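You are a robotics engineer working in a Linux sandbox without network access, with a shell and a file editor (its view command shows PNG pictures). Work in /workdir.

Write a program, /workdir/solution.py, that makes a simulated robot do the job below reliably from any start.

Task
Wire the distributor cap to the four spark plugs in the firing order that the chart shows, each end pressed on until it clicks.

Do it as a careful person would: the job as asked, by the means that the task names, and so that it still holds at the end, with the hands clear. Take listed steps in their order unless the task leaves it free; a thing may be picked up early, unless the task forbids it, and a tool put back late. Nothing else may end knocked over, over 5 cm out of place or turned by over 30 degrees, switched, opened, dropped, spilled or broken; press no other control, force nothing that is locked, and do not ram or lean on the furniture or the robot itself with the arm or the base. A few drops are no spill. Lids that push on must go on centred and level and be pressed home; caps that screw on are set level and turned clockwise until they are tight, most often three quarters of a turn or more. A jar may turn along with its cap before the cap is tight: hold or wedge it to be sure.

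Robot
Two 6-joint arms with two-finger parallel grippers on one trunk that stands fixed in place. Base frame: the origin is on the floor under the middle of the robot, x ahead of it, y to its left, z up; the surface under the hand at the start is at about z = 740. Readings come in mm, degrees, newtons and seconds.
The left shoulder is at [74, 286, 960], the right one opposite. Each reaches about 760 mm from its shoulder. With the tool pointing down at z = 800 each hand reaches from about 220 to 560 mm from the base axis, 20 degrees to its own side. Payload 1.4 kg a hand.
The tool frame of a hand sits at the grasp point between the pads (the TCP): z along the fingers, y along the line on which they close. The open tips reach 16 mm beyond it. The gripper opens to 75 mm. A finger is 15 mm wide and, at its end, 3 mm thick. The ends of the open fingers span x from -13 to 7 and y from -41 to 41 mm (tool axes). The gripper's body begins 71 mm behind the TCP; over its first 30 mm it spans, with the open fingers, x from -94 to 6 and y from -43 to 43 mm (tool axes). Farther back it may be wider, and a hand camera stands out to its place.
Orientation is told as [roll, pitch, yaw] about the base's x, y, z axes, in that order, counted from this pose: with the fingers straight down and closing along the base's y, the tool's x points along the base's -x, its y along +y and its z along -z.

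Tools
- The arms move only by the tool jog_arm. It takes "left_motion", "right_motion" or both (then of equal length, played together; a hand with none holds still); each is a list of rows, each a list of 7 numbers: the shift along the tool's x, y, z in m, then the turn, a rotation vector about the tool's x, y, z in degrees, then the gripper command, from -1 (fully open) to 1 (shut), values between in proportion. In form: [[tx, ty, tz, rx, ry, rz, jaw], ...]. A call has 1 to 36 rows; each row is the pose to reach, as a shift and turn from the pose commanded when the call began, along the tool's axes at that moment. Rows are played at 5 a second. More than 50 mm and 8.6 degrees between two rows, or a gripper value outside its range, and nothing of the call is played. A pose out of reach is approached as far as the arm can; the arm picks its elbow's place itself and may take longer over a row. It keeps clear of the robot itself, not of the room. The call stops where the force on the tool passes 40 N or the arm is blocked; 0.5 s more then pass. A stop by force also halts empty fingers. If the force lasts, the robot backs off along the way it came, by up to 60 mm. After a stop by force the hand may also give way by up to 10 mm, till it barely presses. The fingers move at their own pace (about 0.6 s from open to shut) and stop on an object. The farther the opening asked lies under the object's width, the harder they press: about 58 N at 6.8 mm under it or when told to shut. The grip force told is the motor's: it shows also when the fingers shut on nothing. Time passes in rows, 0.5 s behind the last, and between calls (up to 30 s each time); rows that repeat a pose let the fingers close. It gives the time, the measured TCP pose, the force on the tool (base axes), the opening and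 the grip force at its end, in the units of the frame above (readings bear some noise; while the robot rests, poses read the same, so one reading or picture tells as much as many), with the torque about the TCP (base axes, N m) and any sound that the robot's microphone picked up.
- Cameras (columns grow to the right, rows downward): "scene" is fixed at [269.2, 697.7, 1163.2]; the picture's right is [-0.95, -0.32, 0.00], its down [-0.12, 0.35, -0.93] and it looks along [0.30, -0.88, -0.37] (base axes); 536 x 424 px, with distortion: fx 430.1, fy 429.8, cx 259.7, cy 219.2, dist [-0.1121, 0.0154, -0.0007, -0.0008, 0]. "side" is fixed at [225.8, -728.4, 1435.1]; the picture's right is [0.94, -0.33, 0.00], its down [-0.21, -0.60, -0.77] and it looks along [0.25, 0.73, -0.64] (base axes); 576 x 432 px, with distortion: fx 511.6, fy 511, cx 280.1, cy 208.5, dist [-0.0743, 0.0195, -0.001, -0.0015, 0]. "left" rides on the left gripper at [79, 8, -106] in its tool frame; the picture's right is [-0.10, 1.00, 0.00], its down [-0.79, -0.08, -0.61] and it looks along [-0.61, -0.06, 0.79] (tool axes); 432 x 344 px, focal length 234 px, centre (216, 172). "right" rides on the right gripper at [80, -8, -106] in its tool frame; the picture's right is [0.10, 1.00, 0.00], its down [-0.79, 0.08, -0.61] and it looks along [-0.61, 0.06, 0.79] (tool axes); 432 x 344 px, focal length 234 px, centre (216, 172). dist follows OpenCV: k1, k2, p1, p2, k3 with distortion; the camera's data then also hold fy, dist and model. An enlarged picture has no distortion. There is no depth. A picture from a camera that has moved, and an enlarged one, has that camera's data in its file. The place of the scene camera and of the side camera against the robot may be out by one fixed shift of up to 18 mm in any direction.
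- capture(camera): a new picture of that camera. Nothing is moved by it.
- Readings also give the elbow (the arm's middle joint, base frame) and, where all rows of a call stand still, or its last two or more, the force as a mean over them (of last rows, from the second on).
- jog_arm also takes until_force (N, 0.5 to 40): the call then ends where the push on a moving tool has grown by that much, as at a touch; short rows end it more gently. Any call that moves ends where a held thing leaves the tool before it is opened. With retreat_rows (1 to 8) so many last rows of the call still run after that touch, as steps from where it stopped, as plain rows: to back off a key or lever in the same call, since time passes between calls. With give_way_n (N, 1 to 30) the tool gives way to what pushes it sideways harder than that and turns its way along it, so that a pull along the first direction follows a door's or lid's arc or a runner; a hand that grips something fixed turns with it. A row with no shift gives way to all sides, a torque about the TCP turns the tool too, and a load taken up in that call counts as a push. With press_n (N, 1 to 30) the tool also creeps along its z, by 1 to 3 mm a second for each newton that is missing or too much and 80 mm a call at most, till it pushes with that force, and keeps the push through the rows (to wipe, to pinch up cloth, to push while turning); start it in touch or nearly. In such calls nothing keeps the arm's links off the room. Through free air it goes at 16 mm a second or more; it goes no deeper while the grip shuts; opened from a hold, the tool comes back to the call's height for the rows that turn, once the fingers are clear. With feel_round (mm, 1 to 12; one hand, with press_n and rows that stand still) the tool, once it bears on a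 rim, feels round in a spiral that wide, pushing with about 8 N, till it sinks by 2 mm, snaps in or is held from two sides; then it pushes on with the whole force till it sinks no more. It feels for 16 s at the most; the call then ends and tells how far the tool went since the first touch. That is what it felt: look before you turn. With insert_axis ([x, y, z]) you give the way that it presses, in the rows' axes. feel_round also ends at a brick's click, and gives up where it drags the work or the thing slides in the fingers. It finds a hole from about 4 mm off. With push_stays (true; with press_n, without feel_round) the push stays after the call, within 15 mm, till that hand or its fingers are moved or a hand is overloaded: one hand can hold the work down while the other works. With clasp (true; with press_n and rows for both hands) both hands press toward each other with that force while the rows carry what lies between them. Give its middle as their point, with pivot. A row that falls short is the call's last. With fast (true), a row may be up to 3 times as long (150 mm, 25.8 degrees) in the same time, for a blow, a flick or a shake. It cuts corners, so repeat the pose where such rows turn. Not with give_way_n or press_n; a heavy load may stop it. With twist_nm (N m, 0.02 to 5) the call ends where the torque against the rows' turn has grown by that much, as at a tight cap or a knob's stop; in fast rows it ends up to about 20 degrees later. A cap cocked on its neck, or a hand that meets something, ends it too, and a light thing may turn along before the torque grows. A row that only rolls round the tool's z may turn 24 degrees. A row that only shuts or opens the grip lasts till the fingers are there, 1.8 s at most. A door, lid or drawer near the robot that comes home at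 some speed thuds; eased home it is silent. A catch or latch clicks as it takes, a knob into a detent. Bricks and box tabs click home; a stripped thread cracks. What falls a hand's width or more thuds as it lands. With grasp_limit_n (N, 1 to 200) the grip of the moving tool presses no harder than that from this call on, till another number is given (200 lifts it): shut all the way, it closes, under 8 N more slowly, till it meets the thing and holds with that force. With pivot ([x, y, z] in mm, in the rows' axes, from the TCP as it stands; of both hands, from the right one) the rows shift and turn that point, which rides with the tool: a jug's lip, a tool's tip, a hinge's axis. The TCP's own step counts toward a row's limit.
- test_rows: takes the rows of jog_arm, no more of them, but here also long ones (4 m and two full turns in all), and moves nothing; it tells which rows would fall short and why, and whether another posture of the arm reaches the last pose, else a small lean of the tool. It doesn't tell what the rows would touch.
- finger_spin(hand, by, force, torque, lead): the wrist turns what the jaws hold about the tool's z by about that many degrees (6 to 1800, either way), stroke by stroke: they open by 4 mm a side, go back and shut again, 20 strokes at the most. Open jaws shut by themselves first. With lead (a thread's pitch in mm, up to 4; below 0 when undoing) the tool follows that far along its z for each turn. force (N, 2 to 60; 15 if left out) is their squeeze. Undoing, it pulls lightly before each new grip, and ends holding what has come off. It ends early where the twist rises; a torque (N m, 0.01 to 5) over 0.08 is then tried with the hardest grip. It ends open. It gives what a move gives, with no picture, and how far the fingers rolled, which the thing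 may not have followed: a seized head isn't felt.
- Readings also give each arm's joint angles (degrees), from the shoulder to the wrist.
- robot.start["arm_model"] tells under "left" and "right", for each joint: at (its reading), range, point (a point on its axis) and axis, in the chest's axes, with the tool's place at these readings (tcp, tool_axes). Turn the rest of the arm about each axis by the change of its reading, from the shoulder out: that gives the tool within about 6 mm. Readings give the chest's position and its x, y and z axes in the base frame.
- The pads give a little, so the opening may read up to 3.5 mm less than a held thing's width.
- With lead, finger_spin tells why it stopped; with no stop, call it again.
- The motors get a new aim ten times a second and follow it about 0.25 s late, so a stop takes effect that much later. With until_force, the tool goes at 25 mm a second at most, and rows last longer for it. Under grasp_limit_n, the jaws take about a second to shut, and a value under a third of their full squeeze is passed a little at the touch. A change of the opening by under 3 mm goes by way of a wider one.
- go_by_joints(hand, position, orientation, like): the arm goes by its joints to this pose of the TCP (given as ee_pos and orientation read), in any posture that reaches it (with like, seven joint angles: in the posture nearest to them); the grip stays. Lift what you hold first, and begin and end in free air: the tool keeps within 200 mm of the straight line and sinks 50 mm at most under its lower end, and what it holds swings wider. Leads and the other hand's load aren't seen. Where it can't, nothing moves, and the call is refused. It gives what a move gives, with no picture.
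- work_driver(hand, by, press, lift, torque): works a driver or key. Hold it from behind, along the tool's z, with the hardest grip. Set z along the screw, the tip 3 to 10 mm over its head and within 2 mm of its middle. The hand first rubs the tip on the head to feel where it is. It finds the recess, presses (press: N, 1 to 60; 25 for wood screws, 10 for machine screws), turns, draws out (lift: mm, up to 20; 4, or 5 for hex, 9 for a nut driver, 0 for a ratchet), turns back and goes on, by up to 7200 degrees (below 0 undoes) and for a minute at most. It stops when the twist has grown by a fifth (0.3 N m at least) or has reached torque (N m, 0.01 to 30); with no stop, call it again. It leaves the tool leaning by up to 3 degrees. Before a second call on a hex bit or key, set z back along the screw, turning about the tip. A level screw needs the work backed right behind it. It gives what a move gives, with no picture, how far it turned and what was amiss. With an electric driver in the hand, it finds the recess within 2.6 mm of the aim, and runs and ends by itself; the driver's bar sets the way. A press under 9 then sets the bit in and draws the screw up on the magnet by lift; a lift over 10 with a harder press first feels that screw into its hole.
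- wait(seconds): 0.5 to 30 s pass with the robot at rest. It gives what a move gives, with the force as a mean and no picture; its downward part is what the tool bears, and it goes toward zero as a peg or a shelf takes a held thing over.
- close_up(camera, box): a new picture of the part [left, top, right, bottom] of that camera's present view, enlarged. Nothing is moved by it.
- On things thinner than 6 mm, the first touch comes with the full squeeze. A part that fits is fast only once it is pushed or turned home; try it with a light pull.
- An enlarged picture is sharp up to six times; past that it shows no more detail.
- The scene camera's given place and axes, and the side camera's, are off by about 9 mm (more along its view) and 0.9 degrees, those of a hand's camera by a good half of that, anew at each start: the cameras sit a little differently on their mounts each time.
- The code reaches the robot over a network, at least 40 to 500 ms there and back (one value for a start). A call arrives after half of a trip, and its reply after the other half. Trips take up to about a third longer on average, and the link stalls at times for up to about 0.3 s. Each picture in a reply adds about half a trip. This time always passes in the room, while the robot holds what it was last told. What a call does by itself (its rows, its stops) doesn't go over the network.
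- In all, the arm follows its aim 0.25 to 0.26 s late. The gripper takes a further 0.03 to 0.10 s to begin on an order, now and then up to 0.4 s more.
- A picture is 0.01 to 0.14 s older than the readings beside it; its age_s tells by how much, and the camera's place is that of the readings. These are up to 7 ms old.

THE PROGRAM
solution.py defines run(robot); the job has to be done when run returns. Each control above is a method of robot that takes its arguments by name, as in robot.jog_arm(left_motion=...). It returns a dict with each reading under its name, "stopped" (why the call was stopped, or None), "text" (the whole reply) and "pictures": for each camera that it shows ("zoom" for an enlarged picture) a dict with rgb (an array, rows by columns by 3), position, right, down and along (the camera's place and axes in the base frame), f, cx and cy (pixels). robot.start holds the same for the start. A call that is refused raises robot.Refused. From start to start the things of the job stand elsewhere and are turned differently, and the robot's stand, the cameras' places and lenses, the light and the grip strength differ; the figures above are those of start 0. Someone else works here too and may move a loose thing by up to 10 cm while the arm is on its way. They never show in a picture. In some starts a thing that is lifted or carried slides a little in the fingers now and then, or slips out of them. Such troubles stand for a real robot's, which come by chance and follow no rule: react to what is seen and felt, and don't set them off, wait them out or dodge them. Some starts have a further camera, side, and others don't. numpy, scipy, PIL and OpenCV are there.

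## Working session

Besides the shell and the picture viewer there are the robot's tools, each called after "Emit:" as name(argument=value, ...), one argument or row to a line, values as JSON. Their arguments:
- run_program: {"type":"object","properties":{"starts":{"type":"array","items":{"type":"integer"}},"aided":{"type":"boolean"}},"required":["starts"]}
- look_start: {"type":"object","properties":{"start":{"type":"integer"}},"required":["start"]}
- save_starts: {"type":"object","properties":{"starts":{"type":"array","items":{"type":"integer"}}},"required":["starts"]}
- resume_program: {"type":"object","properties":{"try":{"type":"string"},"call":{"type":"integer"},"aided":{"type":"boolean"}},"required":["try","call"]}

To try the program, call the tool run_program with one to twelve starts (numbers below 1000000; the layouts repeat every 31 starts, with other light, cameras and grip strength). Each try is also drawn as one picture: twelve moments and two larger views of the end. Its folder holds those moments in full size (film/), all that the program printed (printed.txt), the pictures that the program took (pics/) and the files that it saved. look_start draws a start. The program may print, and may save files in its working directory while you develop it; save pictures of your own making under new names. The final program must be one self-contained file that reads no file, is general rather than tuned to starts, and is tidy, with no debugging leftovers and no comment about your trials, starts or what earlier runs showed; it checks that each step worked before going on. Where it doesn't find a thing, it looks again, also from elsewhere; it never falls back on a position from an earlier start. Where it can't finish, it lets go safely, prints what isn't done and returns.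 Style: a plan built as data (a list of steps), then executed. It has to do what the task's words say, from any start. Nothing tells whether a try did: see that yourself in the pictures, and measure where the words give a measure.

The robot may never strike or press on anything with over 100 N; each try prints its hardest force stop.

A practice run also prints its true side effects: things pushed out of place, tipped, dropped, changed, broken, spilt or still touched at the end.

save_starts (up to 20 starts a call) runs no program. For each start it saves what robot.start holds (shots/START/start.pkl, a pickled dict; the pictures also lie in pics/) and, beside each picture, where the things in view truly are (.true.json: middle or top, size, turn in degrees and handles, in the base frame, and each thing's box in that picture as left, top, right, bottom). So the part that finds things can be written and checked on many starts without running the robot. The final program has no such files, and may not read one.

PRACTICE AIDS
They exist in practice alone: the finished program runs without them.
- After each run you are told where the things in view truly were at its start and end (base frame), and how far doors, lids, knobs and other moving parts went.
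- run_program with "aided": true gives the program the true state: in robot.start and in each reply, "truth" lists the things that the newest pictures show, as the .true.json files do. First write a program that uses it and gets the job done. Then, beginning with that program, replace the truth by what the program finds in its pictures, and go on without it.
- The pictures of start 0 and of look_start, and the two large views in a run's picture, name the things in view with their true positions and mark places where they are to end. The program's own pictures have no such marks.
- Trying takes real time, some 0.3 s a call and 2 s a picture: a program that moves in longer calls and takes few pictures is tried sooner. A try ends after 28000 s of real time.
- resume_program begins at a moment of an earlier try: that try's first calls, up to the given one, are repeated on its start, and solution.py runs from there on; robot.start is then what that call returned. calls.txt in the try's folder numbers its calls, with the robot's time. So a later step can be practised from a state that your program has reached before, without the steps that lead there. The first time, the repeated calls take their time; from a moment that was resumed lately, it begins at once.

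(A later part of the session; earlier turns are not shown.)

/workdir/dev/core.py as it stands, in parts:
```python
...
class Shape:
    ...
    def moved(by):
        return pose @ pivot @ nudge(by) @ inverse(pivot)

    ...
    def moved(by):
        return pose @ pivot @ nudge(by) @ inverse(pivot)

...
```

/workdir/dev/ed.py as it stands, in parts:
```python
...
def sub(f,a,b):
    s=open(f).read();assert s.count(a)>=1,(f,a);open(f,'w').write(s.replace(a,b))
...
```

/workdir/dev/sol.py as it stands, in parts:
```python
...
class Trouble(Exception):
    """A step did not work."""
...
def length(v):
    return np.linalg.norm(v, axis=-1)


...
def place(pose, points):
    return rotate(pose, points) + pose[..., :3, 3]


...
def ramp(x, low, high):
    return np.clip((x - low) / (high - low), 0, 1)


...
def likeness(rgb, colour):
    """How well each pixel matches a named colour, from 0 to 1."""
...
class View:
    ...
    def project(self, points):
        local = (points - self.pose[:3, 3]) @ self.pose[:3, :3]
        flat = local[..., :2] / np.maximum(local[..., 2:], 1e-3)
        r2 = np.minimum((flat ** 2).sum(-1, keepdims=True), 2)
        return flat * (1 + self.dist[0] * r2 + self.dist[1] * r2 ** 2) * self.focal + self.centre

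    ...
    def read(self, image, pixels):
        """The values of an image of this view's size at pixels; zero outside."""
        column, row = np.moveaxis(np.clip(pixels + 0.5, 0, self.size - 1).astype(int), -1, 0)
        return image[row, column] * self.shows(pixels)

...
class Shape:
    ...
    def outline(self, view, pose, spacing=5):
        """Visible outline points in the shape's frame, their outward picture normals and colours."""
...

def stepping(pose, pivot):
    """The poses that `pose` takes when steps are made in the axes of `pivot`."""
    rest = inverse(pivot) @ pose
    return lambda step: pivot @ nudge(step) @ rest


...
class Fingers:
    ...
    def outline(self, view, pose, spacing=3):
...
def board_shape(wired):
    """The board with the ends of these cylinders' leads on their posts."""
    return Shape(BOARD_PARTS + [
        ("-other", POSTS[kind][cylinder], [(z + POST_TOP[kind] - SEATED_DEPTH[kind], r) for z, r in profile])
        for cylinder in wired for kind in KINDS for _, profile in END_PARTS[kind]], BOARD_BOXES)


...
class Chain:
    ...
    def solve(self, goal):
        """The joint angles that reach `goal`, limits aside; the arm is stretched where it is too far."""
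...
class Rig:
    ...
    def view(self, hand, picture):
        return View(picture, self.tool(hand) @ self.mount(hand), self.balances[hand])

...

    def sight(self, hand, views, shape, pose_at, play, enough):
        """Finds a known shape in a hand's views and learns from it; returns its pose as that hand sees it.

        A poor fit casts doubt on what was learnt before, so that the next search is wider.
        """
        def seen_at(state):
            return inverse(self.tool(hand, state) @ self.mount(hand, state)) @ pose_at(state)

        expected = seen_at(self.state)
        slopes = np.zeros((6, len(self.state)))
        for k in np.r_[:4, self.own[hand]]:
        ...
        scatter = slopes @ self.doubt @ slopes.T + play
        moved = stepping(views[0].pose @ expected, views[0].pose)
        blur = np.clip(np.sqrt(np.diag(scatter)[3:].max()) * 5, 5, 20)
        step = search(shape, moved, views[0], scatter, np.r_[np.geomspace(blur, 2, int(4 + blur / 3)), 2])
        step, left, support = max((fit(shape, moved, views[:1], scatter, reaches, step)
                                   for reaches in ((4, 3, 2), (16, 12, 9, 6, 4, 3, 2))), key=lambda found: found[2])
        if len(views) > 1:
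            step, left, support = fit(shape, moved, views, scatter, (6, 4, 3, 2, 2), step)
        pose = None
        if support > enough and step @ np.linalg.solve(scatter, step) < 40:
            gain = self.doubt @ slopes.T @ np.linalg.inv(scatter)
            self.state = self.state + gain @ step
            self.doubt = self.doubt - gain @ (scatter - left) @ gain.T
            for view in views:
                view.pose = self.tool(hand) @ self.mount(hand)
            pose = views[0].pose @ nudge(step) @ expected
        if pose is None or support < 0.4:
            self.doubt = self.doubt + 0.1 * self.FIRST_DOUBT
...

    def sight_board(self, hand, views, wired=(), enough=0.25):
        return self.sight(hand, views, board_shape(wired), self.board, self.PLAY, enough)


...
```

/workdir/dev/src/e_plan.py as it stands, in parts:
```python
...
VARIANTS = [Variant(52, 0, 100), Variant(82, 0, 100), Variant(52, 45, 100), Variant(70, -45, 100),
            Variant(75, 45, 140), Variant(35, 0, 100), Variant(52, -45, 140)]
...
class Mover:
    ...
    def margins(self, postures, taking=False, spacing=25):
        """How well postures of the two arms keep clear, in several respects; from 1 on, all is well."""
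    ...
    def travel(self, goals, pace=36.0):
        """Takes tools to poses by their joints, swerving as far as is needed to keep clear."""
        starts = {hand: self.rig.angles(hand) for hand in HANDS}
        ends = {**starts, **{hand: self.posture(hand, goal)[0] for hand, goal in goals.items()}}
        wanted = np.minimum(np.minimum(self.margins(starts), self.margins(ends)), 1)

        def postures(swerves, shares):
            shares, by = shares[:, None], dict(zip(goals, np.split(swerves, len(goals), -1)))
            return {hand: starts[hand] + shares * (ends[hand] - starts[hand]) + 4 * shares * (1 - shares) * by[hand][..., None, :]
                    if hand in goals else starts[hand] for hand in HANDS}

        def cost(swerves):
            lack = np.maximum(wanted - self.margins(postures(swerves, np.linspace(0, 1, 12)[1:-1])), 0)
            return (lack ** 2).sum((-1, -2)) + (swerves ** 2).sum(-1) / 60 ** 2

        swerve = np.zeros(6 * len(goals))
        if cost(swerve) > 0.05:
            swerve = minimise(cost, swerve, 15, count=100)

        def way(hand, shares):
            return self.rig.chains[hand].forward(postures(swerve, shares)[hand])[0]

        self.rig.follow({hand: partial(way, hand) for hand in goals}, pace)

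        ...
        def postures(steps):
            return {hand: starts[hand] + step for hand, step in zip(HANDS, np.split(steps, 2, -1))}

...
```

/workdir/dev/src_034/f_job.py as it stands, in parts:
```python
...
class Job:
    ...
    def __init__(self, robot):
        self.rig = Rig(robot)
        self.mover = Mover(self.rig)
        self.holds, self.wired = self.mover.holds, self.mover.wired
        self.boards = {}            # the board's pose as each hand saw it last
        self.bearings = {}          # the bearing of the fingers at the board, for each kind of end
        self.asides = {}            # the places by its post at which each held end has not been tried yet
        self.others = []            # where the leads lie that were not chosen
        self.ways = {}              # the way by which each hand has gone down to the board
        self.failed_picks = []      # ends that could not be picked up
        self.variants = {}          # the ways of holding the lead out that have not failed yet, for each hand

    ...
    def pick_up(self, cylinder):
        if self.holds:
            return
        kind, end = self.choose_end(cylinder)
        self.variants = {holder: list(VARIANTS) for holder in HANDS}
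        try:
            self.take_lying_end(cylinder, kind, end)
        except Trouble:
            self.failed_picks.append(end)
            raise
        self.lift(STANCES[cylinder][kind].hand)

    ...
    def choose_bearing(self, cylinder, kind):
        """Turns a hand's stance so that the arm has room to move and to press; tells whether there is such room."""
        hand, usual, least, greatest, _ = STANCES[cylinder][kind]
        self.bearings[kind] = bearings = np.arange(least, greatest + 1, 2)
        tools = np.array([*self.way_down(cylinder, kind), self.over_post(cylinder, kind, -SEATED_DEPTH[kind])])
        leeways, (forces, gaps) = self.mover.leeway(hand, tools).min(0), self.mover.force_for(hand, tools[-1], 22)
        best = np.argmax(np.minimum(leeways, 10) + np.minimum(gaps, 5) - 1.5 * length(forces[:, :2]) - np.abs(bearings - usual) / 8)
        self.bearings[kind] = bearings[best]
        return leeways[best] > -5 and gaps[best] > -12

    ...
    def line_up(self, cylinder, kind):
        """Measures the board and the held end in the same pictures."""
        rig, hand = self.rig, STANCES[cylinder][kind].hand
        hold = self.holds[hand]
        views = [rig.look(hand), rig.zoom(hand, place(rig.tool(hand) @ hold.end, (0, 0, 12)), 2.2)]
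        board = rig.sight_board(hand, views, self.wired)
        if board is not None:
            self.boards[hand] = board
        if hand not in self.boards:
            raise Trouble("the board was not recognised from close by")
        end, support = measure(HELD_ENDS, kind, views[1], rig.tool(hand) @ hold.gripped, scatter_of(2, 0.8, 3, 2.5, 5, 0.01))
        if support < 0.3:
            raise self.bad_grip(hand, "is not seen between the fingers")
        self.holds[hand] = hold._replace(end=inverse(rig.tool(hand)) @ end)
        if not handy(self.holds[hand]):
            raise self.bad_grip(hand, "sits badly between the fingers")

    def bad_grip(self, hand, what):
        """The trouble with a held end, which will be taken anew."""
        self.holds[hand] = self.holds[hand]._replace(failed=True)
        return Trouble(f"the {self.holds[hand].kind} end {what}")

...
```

```bash
cd /workdir/dev; export OMP_NUM_THREADS=1; python3 - <<'E'
from ed import *
sub(B,'''def stepping(pose, pivot):''','''def hidden_share(shape, view, pose):
    """The share of a shape's outline that cables hide."""
    cable = cv2.dilate(likeness(view.rgb, "yellow"), np.ones((5, 5)))
    hidden = view.read(cable, view.project(place(pose, shape.outline(view, pose)[0])))
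    return hidden.sum() / max(len(hidden), 1)


def stepping(pose, pivot):''')
sub(D,'''    def sight(self, hand, views, shape, pose_at, play, enough):
        """Finds a known shape in a hand's views and learns from it; returns its pose as that hand sees it.
''','''    def sight(self, hand, views, shape, pose_at, play, enough, within=np.inf):
        """Finds a known shape `within` some mm of its place and learns from it; returns its pose as the hand sees it.
''')
sub(D,'''        pose = None
        if support > enough and step @ np.linalg.solve(scatter, step) < 40:''','''        pose, support = None, support / max(1 - hidden_share(shape, views[0], moved(step)), 0.5)
        if support > enough and length(step[:3]) < within and step @ np.linalg.solve(scatter, step) < 40:''')
sub(D,'''    def sight_board(self, hand, views, wired=(), enough=0.25):
        return self.sight(hand, views, board_shape(wired), self.board, self.PLAY, enough)''','''    def sight_board(self, hand, views, wired=(), within=np.inf):
        return self.sight(hand, views, board_shape(wired), self.board, self.PLAY, 0.25, within)''')
sub(F,'''        """Measures the board and the held end in the same pictures."""''','''        """Measures the board and the held end in the same pictures; a board that leads hide counts as where it was last seen."""''')
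sub(F,'''        board = rig.sight_board(hand, views, self.wired)
        if board is not None:
            self.boards[hand] = board
        if hand not in self.boards:
            raise Trouble("the board was not recognised from close by")
''','''        board = rig.sight_board(hand, views, self.wired, within=15)
        if board is not None:
            self.boards[hand] = board
''')
sub(F,'''        self.asides = {}  ''','''        self.spent = {}             # the bearings with which an end of this lead was not set, for each kind\n        self.asides = {}  ''')
sub(F,'''        best = np.argmax(np.minimum(leeways, 10) + np.minimum(gaps, 5) - 1.5 * length(forces[:, :2]) - np.abs(bearings - usual) / 8)
''','''        odds = np.abs(bearings - usual) / 8 + sum(4 * ramp(np.abs(bearings - other), 20, 0) for other in self.spent[kind][-3:])
        best = np.argmax(np.minimum(leeways, 10) + np.minimum(gaps, 5) - 1.5 * length(forces[:, :2]) - odds)
''')
sub(F,'''        self.variants = {holder: list(VARIANTS) for holder in HANDS}
''','''        self.variants, self.spent = {holder: list(VARIANTS) for holder in HANDS}, {kind: [] for kind in KINDS}
''')
sub(F,'''        self.holds[hand] = self.holds[hand]._replace(failed=True)
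        return Trouble(f"the {self.holds[hand].kind} end {what}")''','''        kind, self.holds[hand] = self.holds[hand].kind, self.holds[hand]._replace(failed=True)
        self.spent[kind].append(self.bearings[kind])
        return Trouble(f"the {kind} end {what}")''')
sub(F,'''"""The trouble with a held end, which will be taken anew."""''','''"""The trouble with a held end, which will be taken anew and brought to its post from another side."""''')
sub(P,'''        wanted = np.minimum(np.minimum(self.margins(starts), self.margins(ends)), 1)
''','''        first, last = (np.minimum(self.margins(postures, spacing=60), 1) for postures in (starts, ends))
        marks = np.linspace(0, 1, 12)[1:-1]
        wanted = np.minimum(first, last) + np.abs(last - first) * np.where(last > first, marks[:, None], 1 - marks[:, None]) ** 2
''')
sub(P,'''self.margins(postures(swerves, np.linspace(0, 1, 12)[1:-1])), 0)''','''self.margins(postures(swerves, marks), spacing=60), 0)''')
E
grep -n "self.spent" src/f_job.py; sed -n '/def travel/,/def make_room/p' src/e_plan.py
```

```text
76:        self.spent = {}             # the bearings with which an end of this lead was not set, for each kind
189:        self.variants, self.spent = {holder: list(VARIANTS) for holder in HANDS}, {kind: [] for kind in KINDS}
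399:        odds = np.abs(bearings - usual) / 8 + sum(4 * ramp(np.abs(bearings - other), 20, 0) for other in self.spent[kind][-3:])
432:        self.spent[kind].append(self.bearings[kind])
    def travel(self, goals, pace=36.0):
        """Takes tools to poses by their joints, swerving as far as is needed to keep clear."""
        starts = {hand: self.rig.angles(hand) for hand in HANDS}
        ends = {**starts, **{hand: self.posture(hand, goal)[0] for hand, goal in goals.items()}}
        first, last = (np.minimum(self.margins(postures, spacing=60), 1) for postures in (starts, ends))
        marks = np.linspace(0, 1, 12)[1:-1]
        wanted = np.minimum(first, last) + np.abs(last - first) * np.where(last > first, marks[:, None], 1 - marks[:, None]) ** 2

        def postures(swerves, shares):
            shares, by = shares[:, None], dict(zip(goals, np.split(swerves, len(goals), -1)))
            return {hand: starts[hand] + shares * (ends[hand] - starts[hand]) + 4 * shares * (1 - shares) * by[hand][..., None, :]
                    if hand in goals else starts[hand] for hand in HANDS}

        def cost(swerves):
            lack = np.maximum(wanted - self.margins(postures(swerves, marks), spacing=60), 0)
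            return (lack ** 2).sum((-1, -2)) + (swerves ** 2).sum(-1) / 60 ** 2

        swerve = np.zeros(6 * len(goals))
        if cost(swerve) > 0.05:
            swerve = minimise(cost, swerve, 15, count=100)

        def way(hand, shares):
            return self.rig.chains[hand].forward(postures(swerve, shares)[hand])[0]

        self.rig.follow({hand: partial(way, hand) for hand in goals}, pace)

    def make_room(self):
```

```bash
cd /workdir/dev && export OMP_NUM_THREADS=1 && python3 build.py && wc sol.py && cat src/a_head.py src/e_plan.py
```

```text
 1737 11752 93499 sol.py
"""Wires a distributor cap to four spark plugs, with both hands and by the hands' cameras.

One hand lifts a lead by one end and the other takes the hanging end. Both carry the lead over
the board, and each lines its end up with its post and presses until the end is heard to snap.
Lengths are in mm, angles in degrees and forces in newtons; poses are 4 x 4 matrices.
"""
import re
from collections import Counter, namedtuple
from contextlib import suppress
from functools import partial

import cv2
import numpy as np
from scipy.optimize import linear_sum_assignment
from scipy.spatial.transform import Rotation

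X_AXIS, Y_AXIS, UP = np.eye(3)
HANDS = ("left", "right")
KINDS = ("black", "orange")
OTHER = {"left": "right", "right": "left", "black": "orange", "orange": "black"}
SIDE = {"left": 1, "right": -1}
TABLE = 740.0


class Trouble(Exception):
    """A step did not work."""


class Blocked(Trouble):
    """An arm did not get where it was sent."""


class Barred(Blocked):
    """The robot held an arm back, for its joints' limits or to keep clear of itself."""


# ---------------------------------------------------------------- geometry

def length(v):
    return np.linalg.norm(v, axis=-1)


def unit(v):
    return np.asarray(v, float) / np.maximum(length(v), 1e-9)[..., None]


def dot(a, b):
    return (a * b).sum(-1)


def turn(axis, degrees):
    """Rotation matrices about an axis."""
    vectors = np.nan_to_num(np.radians(np.asarray(degrees, float))[..., None] * axis)
    return Rotation.from_rotvec(vectors.reshape(-1, 3)).as_matrix().reshape(vectors.shape + (3,))


def angle_between(a, b):
    return np.degrees(np.arccos(np.clip(dot(unit(a), unit(b)), -1, 1)))


def angle_about(axis, a, b):
    """The signed angle from a to b, seen along an axis."""
    return np.degrees(np.arctan2(dot(axis, np.cross(a, b)), dot(a, b) - dot(a, axis) * dot(b, axis)))


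def heading(v):
    return angle_about(UP, X_AXIS, v)


def frame(rotation=np.eye(3), origin=(0, 0, 0)):
    pose = np.zeros(np.broadcast_shapes(np.shape(rotation)[:-2], np.shape(origin)[:-1]) + (4, 4))
    pose[..., :3, :3], pose[..., :3, 3], pose[..., 3, 3] = rotation, origin, 1
    return pose


def shift(by):
    return frame(origin=by)


def inverse(pose):
    return np.linalg.inv(pose)


def rotate(pose, vectors):
    return (pose[..., :3, :3] @ np.asarray(vectors, float)[..., None])[..., 0]


def place(pose, points):
    return rotate(pose, points) + pose[..., :3, 3]


def nudge(step):
    """Pose of a step: three shifts, then a rotation vector."""
    return frame(turn(step[3:], 1), step[:3])


def step_of(pose):
    return np.r_[pose[:3, 3], np.degrees(Rotation.from_matrix(pose[:3, :3]).as_rotvec())]


def squared_up(columns):
    u, _, v = np.linalg.svd(np.array(columns, float).T)
    return u @ v


def tool_pose(position, pitch=0, yaw=0, roll=0):
    """Tool pose in the robot's own terms; a negative pitch points the fingers ahead."""
    return frame(turn(UP, yaw) @ turn(Y_AXIS, pitch) @ turn(X_AXIS, roll) @ np.diag([-1.0, 1, -1]), position)


def grid(*axes):
    return np.stack(np.meshgrid(*axes, indexing="ij"), -1).reshape(-1, len(axes)).astype(float)


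def ramp(x, low, high):
    return np.clip((x - low) / (high - low), 0, 1)


def scatter_of(*sigmas):
    return np.diag(np.square(np.array(sigmas, float)))
# ---------------------------------------------------------------- finding room to move

# In the tool's frame: the held end as last seen, the same as it was gripped, and the way to the lead's other leg.
# Then by how much the hanging lead's course was seen to differ from what HANG tells, and whether this grip has failed at the board.
NO_MISS = np.zeros((1 + 2 * LEG_POINTS, 3))
Hold = namedtuple("Hold", "kind end gripped beside miss failed", defaults=[NO_MISS, False])
# For tilts of a held end: how far ahead and how far down the other end hangs, and its own tilt.
HANG = np.array([[0, 2, 25, 3], [18, 30, 35, 14], [38, 54, 65, 21], [64, 65, 115, 28], [91, 70, 167, 36]])
LONGEST_SPAN = 220
# The least, usual and greatest slant at which an end is taken in the air.
AIR_SLANTS = {"black": (58, 74, 81), "orange": (56, 66, 72)}
# Where each hand usually holds a lead out to the other, in the board's frame.
MEETINGS = {"left": (-195, 270, 280), "right": (-195, 60, 280)}
# Ways to hold it out, as a bent lead may hide its end or be in the taker's way:
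# the held end's tilt, its roll about its length, and the angle between the hands' bearings.
Variant = namedtuple("Variant", "tilt roll angle")
VARIANTS = [Variant(52, 0, 100), Variant(82, 0, 100), Variant(52, 45, 100), Variant(70, -45, 100),
            Variant(75, 45, 140), Variant(35, 0, 100), Variant(52, -45, 140)]
OTHER_ANGLES = (50, 100, 160, 205, 245)
# The numbers of a meeting are the held end's x, y and z over the board, its tilt, the holder's bearing,
# the angle from that to the taker's bearing, and the taker's slant.
Meeting = namedtuple("Meeting", "cost variant numbers holding taking")
MEETING_SPREAD, TAKER_SPREAD = np.array([(40, 70, 35, 10, 25, 25, 4.0), (0, 0, 0, 0, 0, 20, 8)])
# The robot's crossbeam and the arms' feet on it, in the base frame.
BODY = [((-400, -450, 795), (175, 450, 848)), ((-400, -450, 848), (120, 450, 1000)),
        ((0, 240, 848), (145, 370, 1020)), ((0, -370, 848), (145, -240, 1020))]
# Balls (x, y, z, radius) in the tool's frame that fill a finger with the hollow of its back, from its inner face, and the rest of a hand.
FINGER_BALLS = [(-3, 2, 8, 8), (-6, 2, -12, 12), (-13, 2, -34, 17), (-14, 2, -58, 20), (-46, 2, -58, 18),
                (-25, 6, -8, 9), (-41, 6, -21, 9), (-57, 6, -34, 9), (-71, 10, -52, 13), (-84, 10, -64, 11)]
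HAND_BALLS = [(x, side * y, z, r) for side in (1, -1) for x, y, z, r in ((-72, 22, -88, 23), (-16, 22, -88, 23), (-85, 34, -80, 12))]
HAND_BALLS += [(-44, 0, -125, 38), (-44, 0, -166, 42), (40, 0, -112, 14)]
HOUSING = ((-94, -43, -200), (6, 43, -71))
FINGER_EDGE = 7


def grip(slant, height=MIDDLE[2]):
    """The tool's pose in an end's frame: the fingers come along its x, `slant` degrees off its length."""
    return frame(turn(Y_AXIS, 180 - slant), height * UP)


def back(distance):
    return shift((0, 0, -distance))


def centred(end):
    """An end's pose in the tool's frame once the fingers have shut on it."""
    return end_pose(place(end, MIDDLE) * [1, 0, 1], unit(end[:3, 2] * [1, 0, 1]), UP)


def level(held):
    """The level frame at an end's middle whose x is the way that the end leans."""
    return frame(turn(UP, heading(held[..., :3, 2])), place(held, MIDDLE))


def leg(middle, axis):
    """Points on the cable as it leaves an end and sags."""
    runs = LINK * np.arange(LEG_POINTS)[:, None]
    middle, axis = middle[..., None, :], axis[..., None, :]
    return middle + (MIDDLE[2] + runs) * axis - 0.003 * runs ** 2 * (UP - axis[..., 2:] * axis)


def course_of(tool, hold):
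    """The course of a lead that hangs from a tool."""
    held, beside = tool @ hold.end, rotate(tool, hold.beside)
    far, low, lean = (np.interp(angle_between(held[..., :3, 2], UP), HANG[:, 0], column)[..., None] for column in HANG.T[1:])
    middle = place(level(held), far * X_AXIS - low * UP) + 41 * beside
    axis = unit(rotate(level(held), turn(Y_AXIS, lean[..., 0]) @ UP) + 0.1 * beside)
    points = [middle[..., None, :], leg(middle, axis), leg(place(held, MIDDLE), held[..., :3, 2])[..., ::-1, :]]
    return np.concatenate(points, -2) + rotate(level(held)[..., None, :, :], hold.miss)


def hanging_end(tool, hold):
    """The middle and the axis of the free end of a lead that hangs from a tool."""
    middle, top = np.moveaxis(course_of(tool, hold), -2, 0)[:2]
    return middle, unit(top - middle)


def grip_in_air(middle, axis, bearing, slant):
    return end_pose(middle, axis, turn(UP, bearing) @ X_AXIS) @ grip(slant, 24)


def minimise(cost, mean, spread, rounds=9, count=160):
    """Random search that narrows down on the lowest cost; `cost` takes many trials at once."""
    chance, best = np.random.default_rng(0), np.array(mean, float)
    for _ in range(rounds):
        trials = np.vstack([best, mean + spread * chance.standard_normal((count, len(best)))])
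        costs = cost(trials)
        elite = trials[np.argsort(costs)[:count // 8]]
        best, mean, spread = elite[0], elite.mean(0), 0.3 * np.asarray(spread) + 0.7 * elite.std(0)
    return best


def distance_to(boxes, points):
    """Distance from points to the nearest of some boxes; below zero inside one."""
    boxes, points = np.array(boxes, float), points[..., None, :]
    out = np.maximum(boxes[:, 0] - points, points - boxes[:, 1])
    return (length(np.maximum(out, 0)) + np.minimum(out.max(-1), 0)).min(-1)


class Mover:
    """Knows what the hands hold and what stands on the board, and finds ways and places that keep clear."""

    def __init__(self, rig):
        self.rig, self.holds, self.wired = rig, {}, []

    def balls(self, hand, angles, opening=None):
        """The tool's pose, and centres and radii of balls that fill the forearm, the hand and the end in it."""
        tool, joints, _ = self.rig.chains[hand].forward(angles)
        half = 9 if hand in self.holds else (opening or self.rig.openings[hand]) / 2
        own = [(x, side * (half + y), z, r) for side in (1, -1) for x, y, z, r in FINGER_BALLS]
        own += HAND_BALLS + [(79, 8 * SIDE[hand], -106, 18)]
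        if hand in self.holds:
            own += [(*place(self.holds[hand].end, z * UP), 10) for z in (6, 50)]
        own = np.array(own)
        forearm = joints[..., 3:4, :] + np.linspace(0, 1, 4)[:, None] * (joints[..., 2:3, :] - joints[..., 3:4, :])
        return tool, np.concatenate([forearm, place(tool[..., None, :, :], own[:, :3])], -2), np.r_[[45] * 4, own[:, 3]]

    def distance(self, points, solids=SOLIDS, wired=None):
        """Distance from points to the things on and by the table, the leads that are set included."""
        board = self.rig.board()
        arches = [np.array([TOWERS[cylinder], PLUGS[cylinder]]) for cylinder in (self.wired if wired is None else wired)]
        boxes = solids + [((*arch.min(0) - 15, 0), (*arch.max(0) + 15, ARCH_HEIGHT)) for arch in arches]
        return np.minimum(distance_to(boxes, place(inverse(board), points)), distance_to([BENCH], points - board[:3, 3]))

    def body_gap(self, hand, aim):
        """How far a commanded posture keeps from the robot's own body."""
        _, centres, radii = self.balls(hand, aim)
        return (distance_to(BODY, centres) - radii)[..., 4:].min(-1)

    def freedom(self, hand, angles):
        """Degrees to the nearest joint limit, or mm to the robot's body if those are fewer."""
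        aim, (low, high) = self.rig.aim(hand, angles), self.rig.chains[hand].limits.T
        return np.minimum(np.minimum(aim - low, high - aim).min(-1), self.body_gap(hand, aim))

    def posture(self, hand, tool):
        """The joint angles for a tool pose, and by how many mm they fall short of it."""
        chain = self.rig.chains[hand]
        angles = chain.solve(tool)
        return angles, length((chain.forward(angles)[0] - tool)[..., :3, 3])

    def leeway(self, hand, tool):
        """The arm's freedom at a tool pose; below zero where the pose is out of reach."""
        angles, short = self.posture(hand, tool)
        return np.where(short > 0.5, -short, self.freedom(hand, angles))

    def first_in_reach(self, hand, tools, enough=2):
        """The first of some tool poses that leaves enough leeway, else the one that leaves most."""
        return tools[np.minimum(self.leeway(hand, np.array(tools)), enough).argmax()]

    def force_for(self, hand, tool, push):
        """A force that presses down with `push`, and ahead no more than is needed to aim clear of the robot's body.

        Also tells how far the aim then keeps from that body.
        """
        forces = np.arange(13)[:, None] * (turn(UP, -20 * SIDE[hand]) @ X_AXIS) - push * UP
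        gaps = self.body_gap(hand, self.rig.aim(hand, self.posture(hand, tool)[0][..., None, :], forces))
        return forces[np.minimum(gaps, 5).argmax(-1)], gaps.max(-1)

    def margins(self, postures, taking=False, spacing=25):
        """How well postures of the two arms keep clear, in several respects; from 1 on, all is well."""
        found, bodies = [], {hand: self.balls(hand, angles) for hand, angles in postures.items()}
        for hand, (tool, centres, radii) in bodies.items():
            found += [self.freedom(hand, postures[hand]) / 10, (self.distance(centres) - radii).min(-1) / 25]
            if list(self.holds) == [hand]:
                course, (free_tool, free_centres, free_radii) = course_of(tool, self.holds[hand]), bodies[OTHER[hand]]
                gaps = (length(course[..., None, :] - free_centres[..., None, :, :]) - free_radii).min(-1)
                found += [(self.distance(course[..., 0, :]) - 28) / 25, (distance_to(BODY, course[..., 0, :]) - 28) / 25,
                          distance_to([HOUSING], place(inverse(free_tool)[..., None, :, :], course)).min(-1) / 30,
                          (gaps / (np.interp(range(len(NO_MISS)), (1, 4, 10), (5, 21, 30)) if taking else 35)).min(-1)]
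        (tool, centres, radii), (other_tool, other_centres, other_radii) = bodies.values()
        gaps = length(centres[..., None, :] - other_centres[..., None, :, :]) - radii[:, None] - other_radii
        found.append(gaps.min((-1, -2)) / spacing)
        if len(self.holds) == 2:
            found.append(1 + (LONGEST_SPAN - length((tool - other_tool)[..., :3, 3])) / 20)
        return np.stack(np.broadcast_arrays(*found), -1)

    def travel(self, goals, pace=36.0):
        """Takes tools to poses by their joints, swerving as far as is needed to keep clear."""
        starts = {hand: self.rig.angles(hand) for hand in HANDS}
        ends = {**starts, **{hand: self.posture(hand, goal)[0] for hand, goal in goals.items()}}
        first, last = (np.minimum(self.margins(postures, spacing=60), 1) for postures in (starts, ends))
        marks = np.linspace(0, 1, 12)[1:-1]
        wanted = np.minimum(first, last) + np.abs(last - first) * np.where(last > first, marks[:, None], 1 - marks[:, None]) ** 2

        def postures(swerves, shares):
            shares, by = shares[:, None], dict(zip(goals, np.split(swerves, len(goals), -1)))
            return {hand: starts[hand] + shares * (ends[hand] - starts[hand]) + 4 * shares * (1 - shares) * by[hand][..., None, :]
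                    if hand in goals else starts[hand] for hand in HANDS}

        def cost(swerves):
            lack = np.maximum(wanted - self.margins(postures(swerves, marks), spacing=60), 0)
            return (lack ** 2).sum((-1, -2)) + (swerves ** 2).sum(-1) / 60 ** 2

        swerve = np.zeros(6 * len(goals))
        if cost(swerve) > 0.05:
            swerve = minimise(cost, swerve, 15, count=100)

        def way(hand, shares):
            return self.rig.chains[hand].forward(postures(swerve, shares)[hand])[0]

        self.rig.follow({hand: partial(way, hand) for hand in goals}, pace)

    def make_room(self):
        """Moves the arms a little, away from their joints' limits and from whatever they are near to."""
        rig, starts = self.rig, {hand: self.rig.angles(hand) for hand in HANDS}

        def postures(steps):
            return {hand: starts[hand] + step for hand, step in zip(HANDS, np.split(steps, 2, -1))}

        def cost(steps):
            return (np.maximum(1.2 - self.margins(postures(steps), spacing=80), 0) ** 2).sum(-1) + (steps ** 2).sum(-1) / 40 ** 2

        for hand, angles in postures(minimise(cost, np.zeros(12), 4, 12)).items():
            try:
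                rig.play({hand: np.array([rig.chains[hand].forward(angles)[0]] * 3)})
            except Blocked:
                with suppress(Trouble):
                    rig.leap(hand, angles)

    def note_course(self, holder, points):
        """Keeps the hanging lead's course as it was seen; if only its first points were, the others follow them part of the way."""
        tool, hold = self.rig.tool(holder), self.holds[holder]
        change = points - course_of(tool, hold)[:len(points)]
        change = np.vstack([change, np.linspace(change[-1], 0, len(NO_MISS) - len(points))])
        self.holds[holder] = hold._replace(miss=hold.miss + change @ level(tool @ hold.end)[:3, :3])

    def meeting(self, holder, variant, near=None, spread=MEETING_SPREAD):
        """How to hold a lead so that the other hand can take its hanging end; close to a variant, and closer still to `near`."""
        taker, hold = OTHER[holder], self.holds[holder]
        least, slant, greatest = AIR_SLANTS[OTHER[hold.kind]]
        usual = np.r_[MEETINGS[holder], variant.tilt, np.array([-0.65, 1]) * SIDE[holder] * variant.angle, slant]

        def poses(numbers):
            axes = turn(UP, numbers[..., 4]) @ turn(Y_AXIS, numbers[..., 3]) @ turn(UP, variant.roll)
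            tool = frame(axes, place(self.rig.board(), numbers[..., :3])) @ shift(-MIDDLE) @ inverse(hold.end)
            return tool, grip_in_air(*hanging_end(tool, hold), numbers[..., 4] + numbers[..., 5], numbers[..., 6])

        def cost(numbers):
            tool, taking = poses(numbers)
            held, held_short = self.posture(holder, tool)
            taken, taken_short = self.posture(taker, np.array([taking, taking @ back(50), taking @ back(110)]))
            margins = self.margins({holder: held, taker: taken}, taking=True)
            lack = np.maximum(1.1 - margins, 0) + 4 * np.maximum(0.6 - margins, 0)
            habit = (((numbers - usual) / (150, 600, 250, 30, 250, 170, 15)) ** 2).sum(-1)
            stay = 0 if near is None else (((numbers - near) / (60, 60, 60, 12, 40, 100, 50)) ** 2).sum(-1)
            beyond = np.abs(numbers[..., 6] - np.clip(numbers[..., 6], least, greatest))
            return (lack ** 2).sum((0, -1)) + held_short + taken_short.sum(0) + habit + stay + beyond

        best = minimise(cost, usual, spread, 12) if near is None else minimise(cost, near, spread / 3)
        return Meeting(cost(best[None])[0], variant, best, *poses(best))
```

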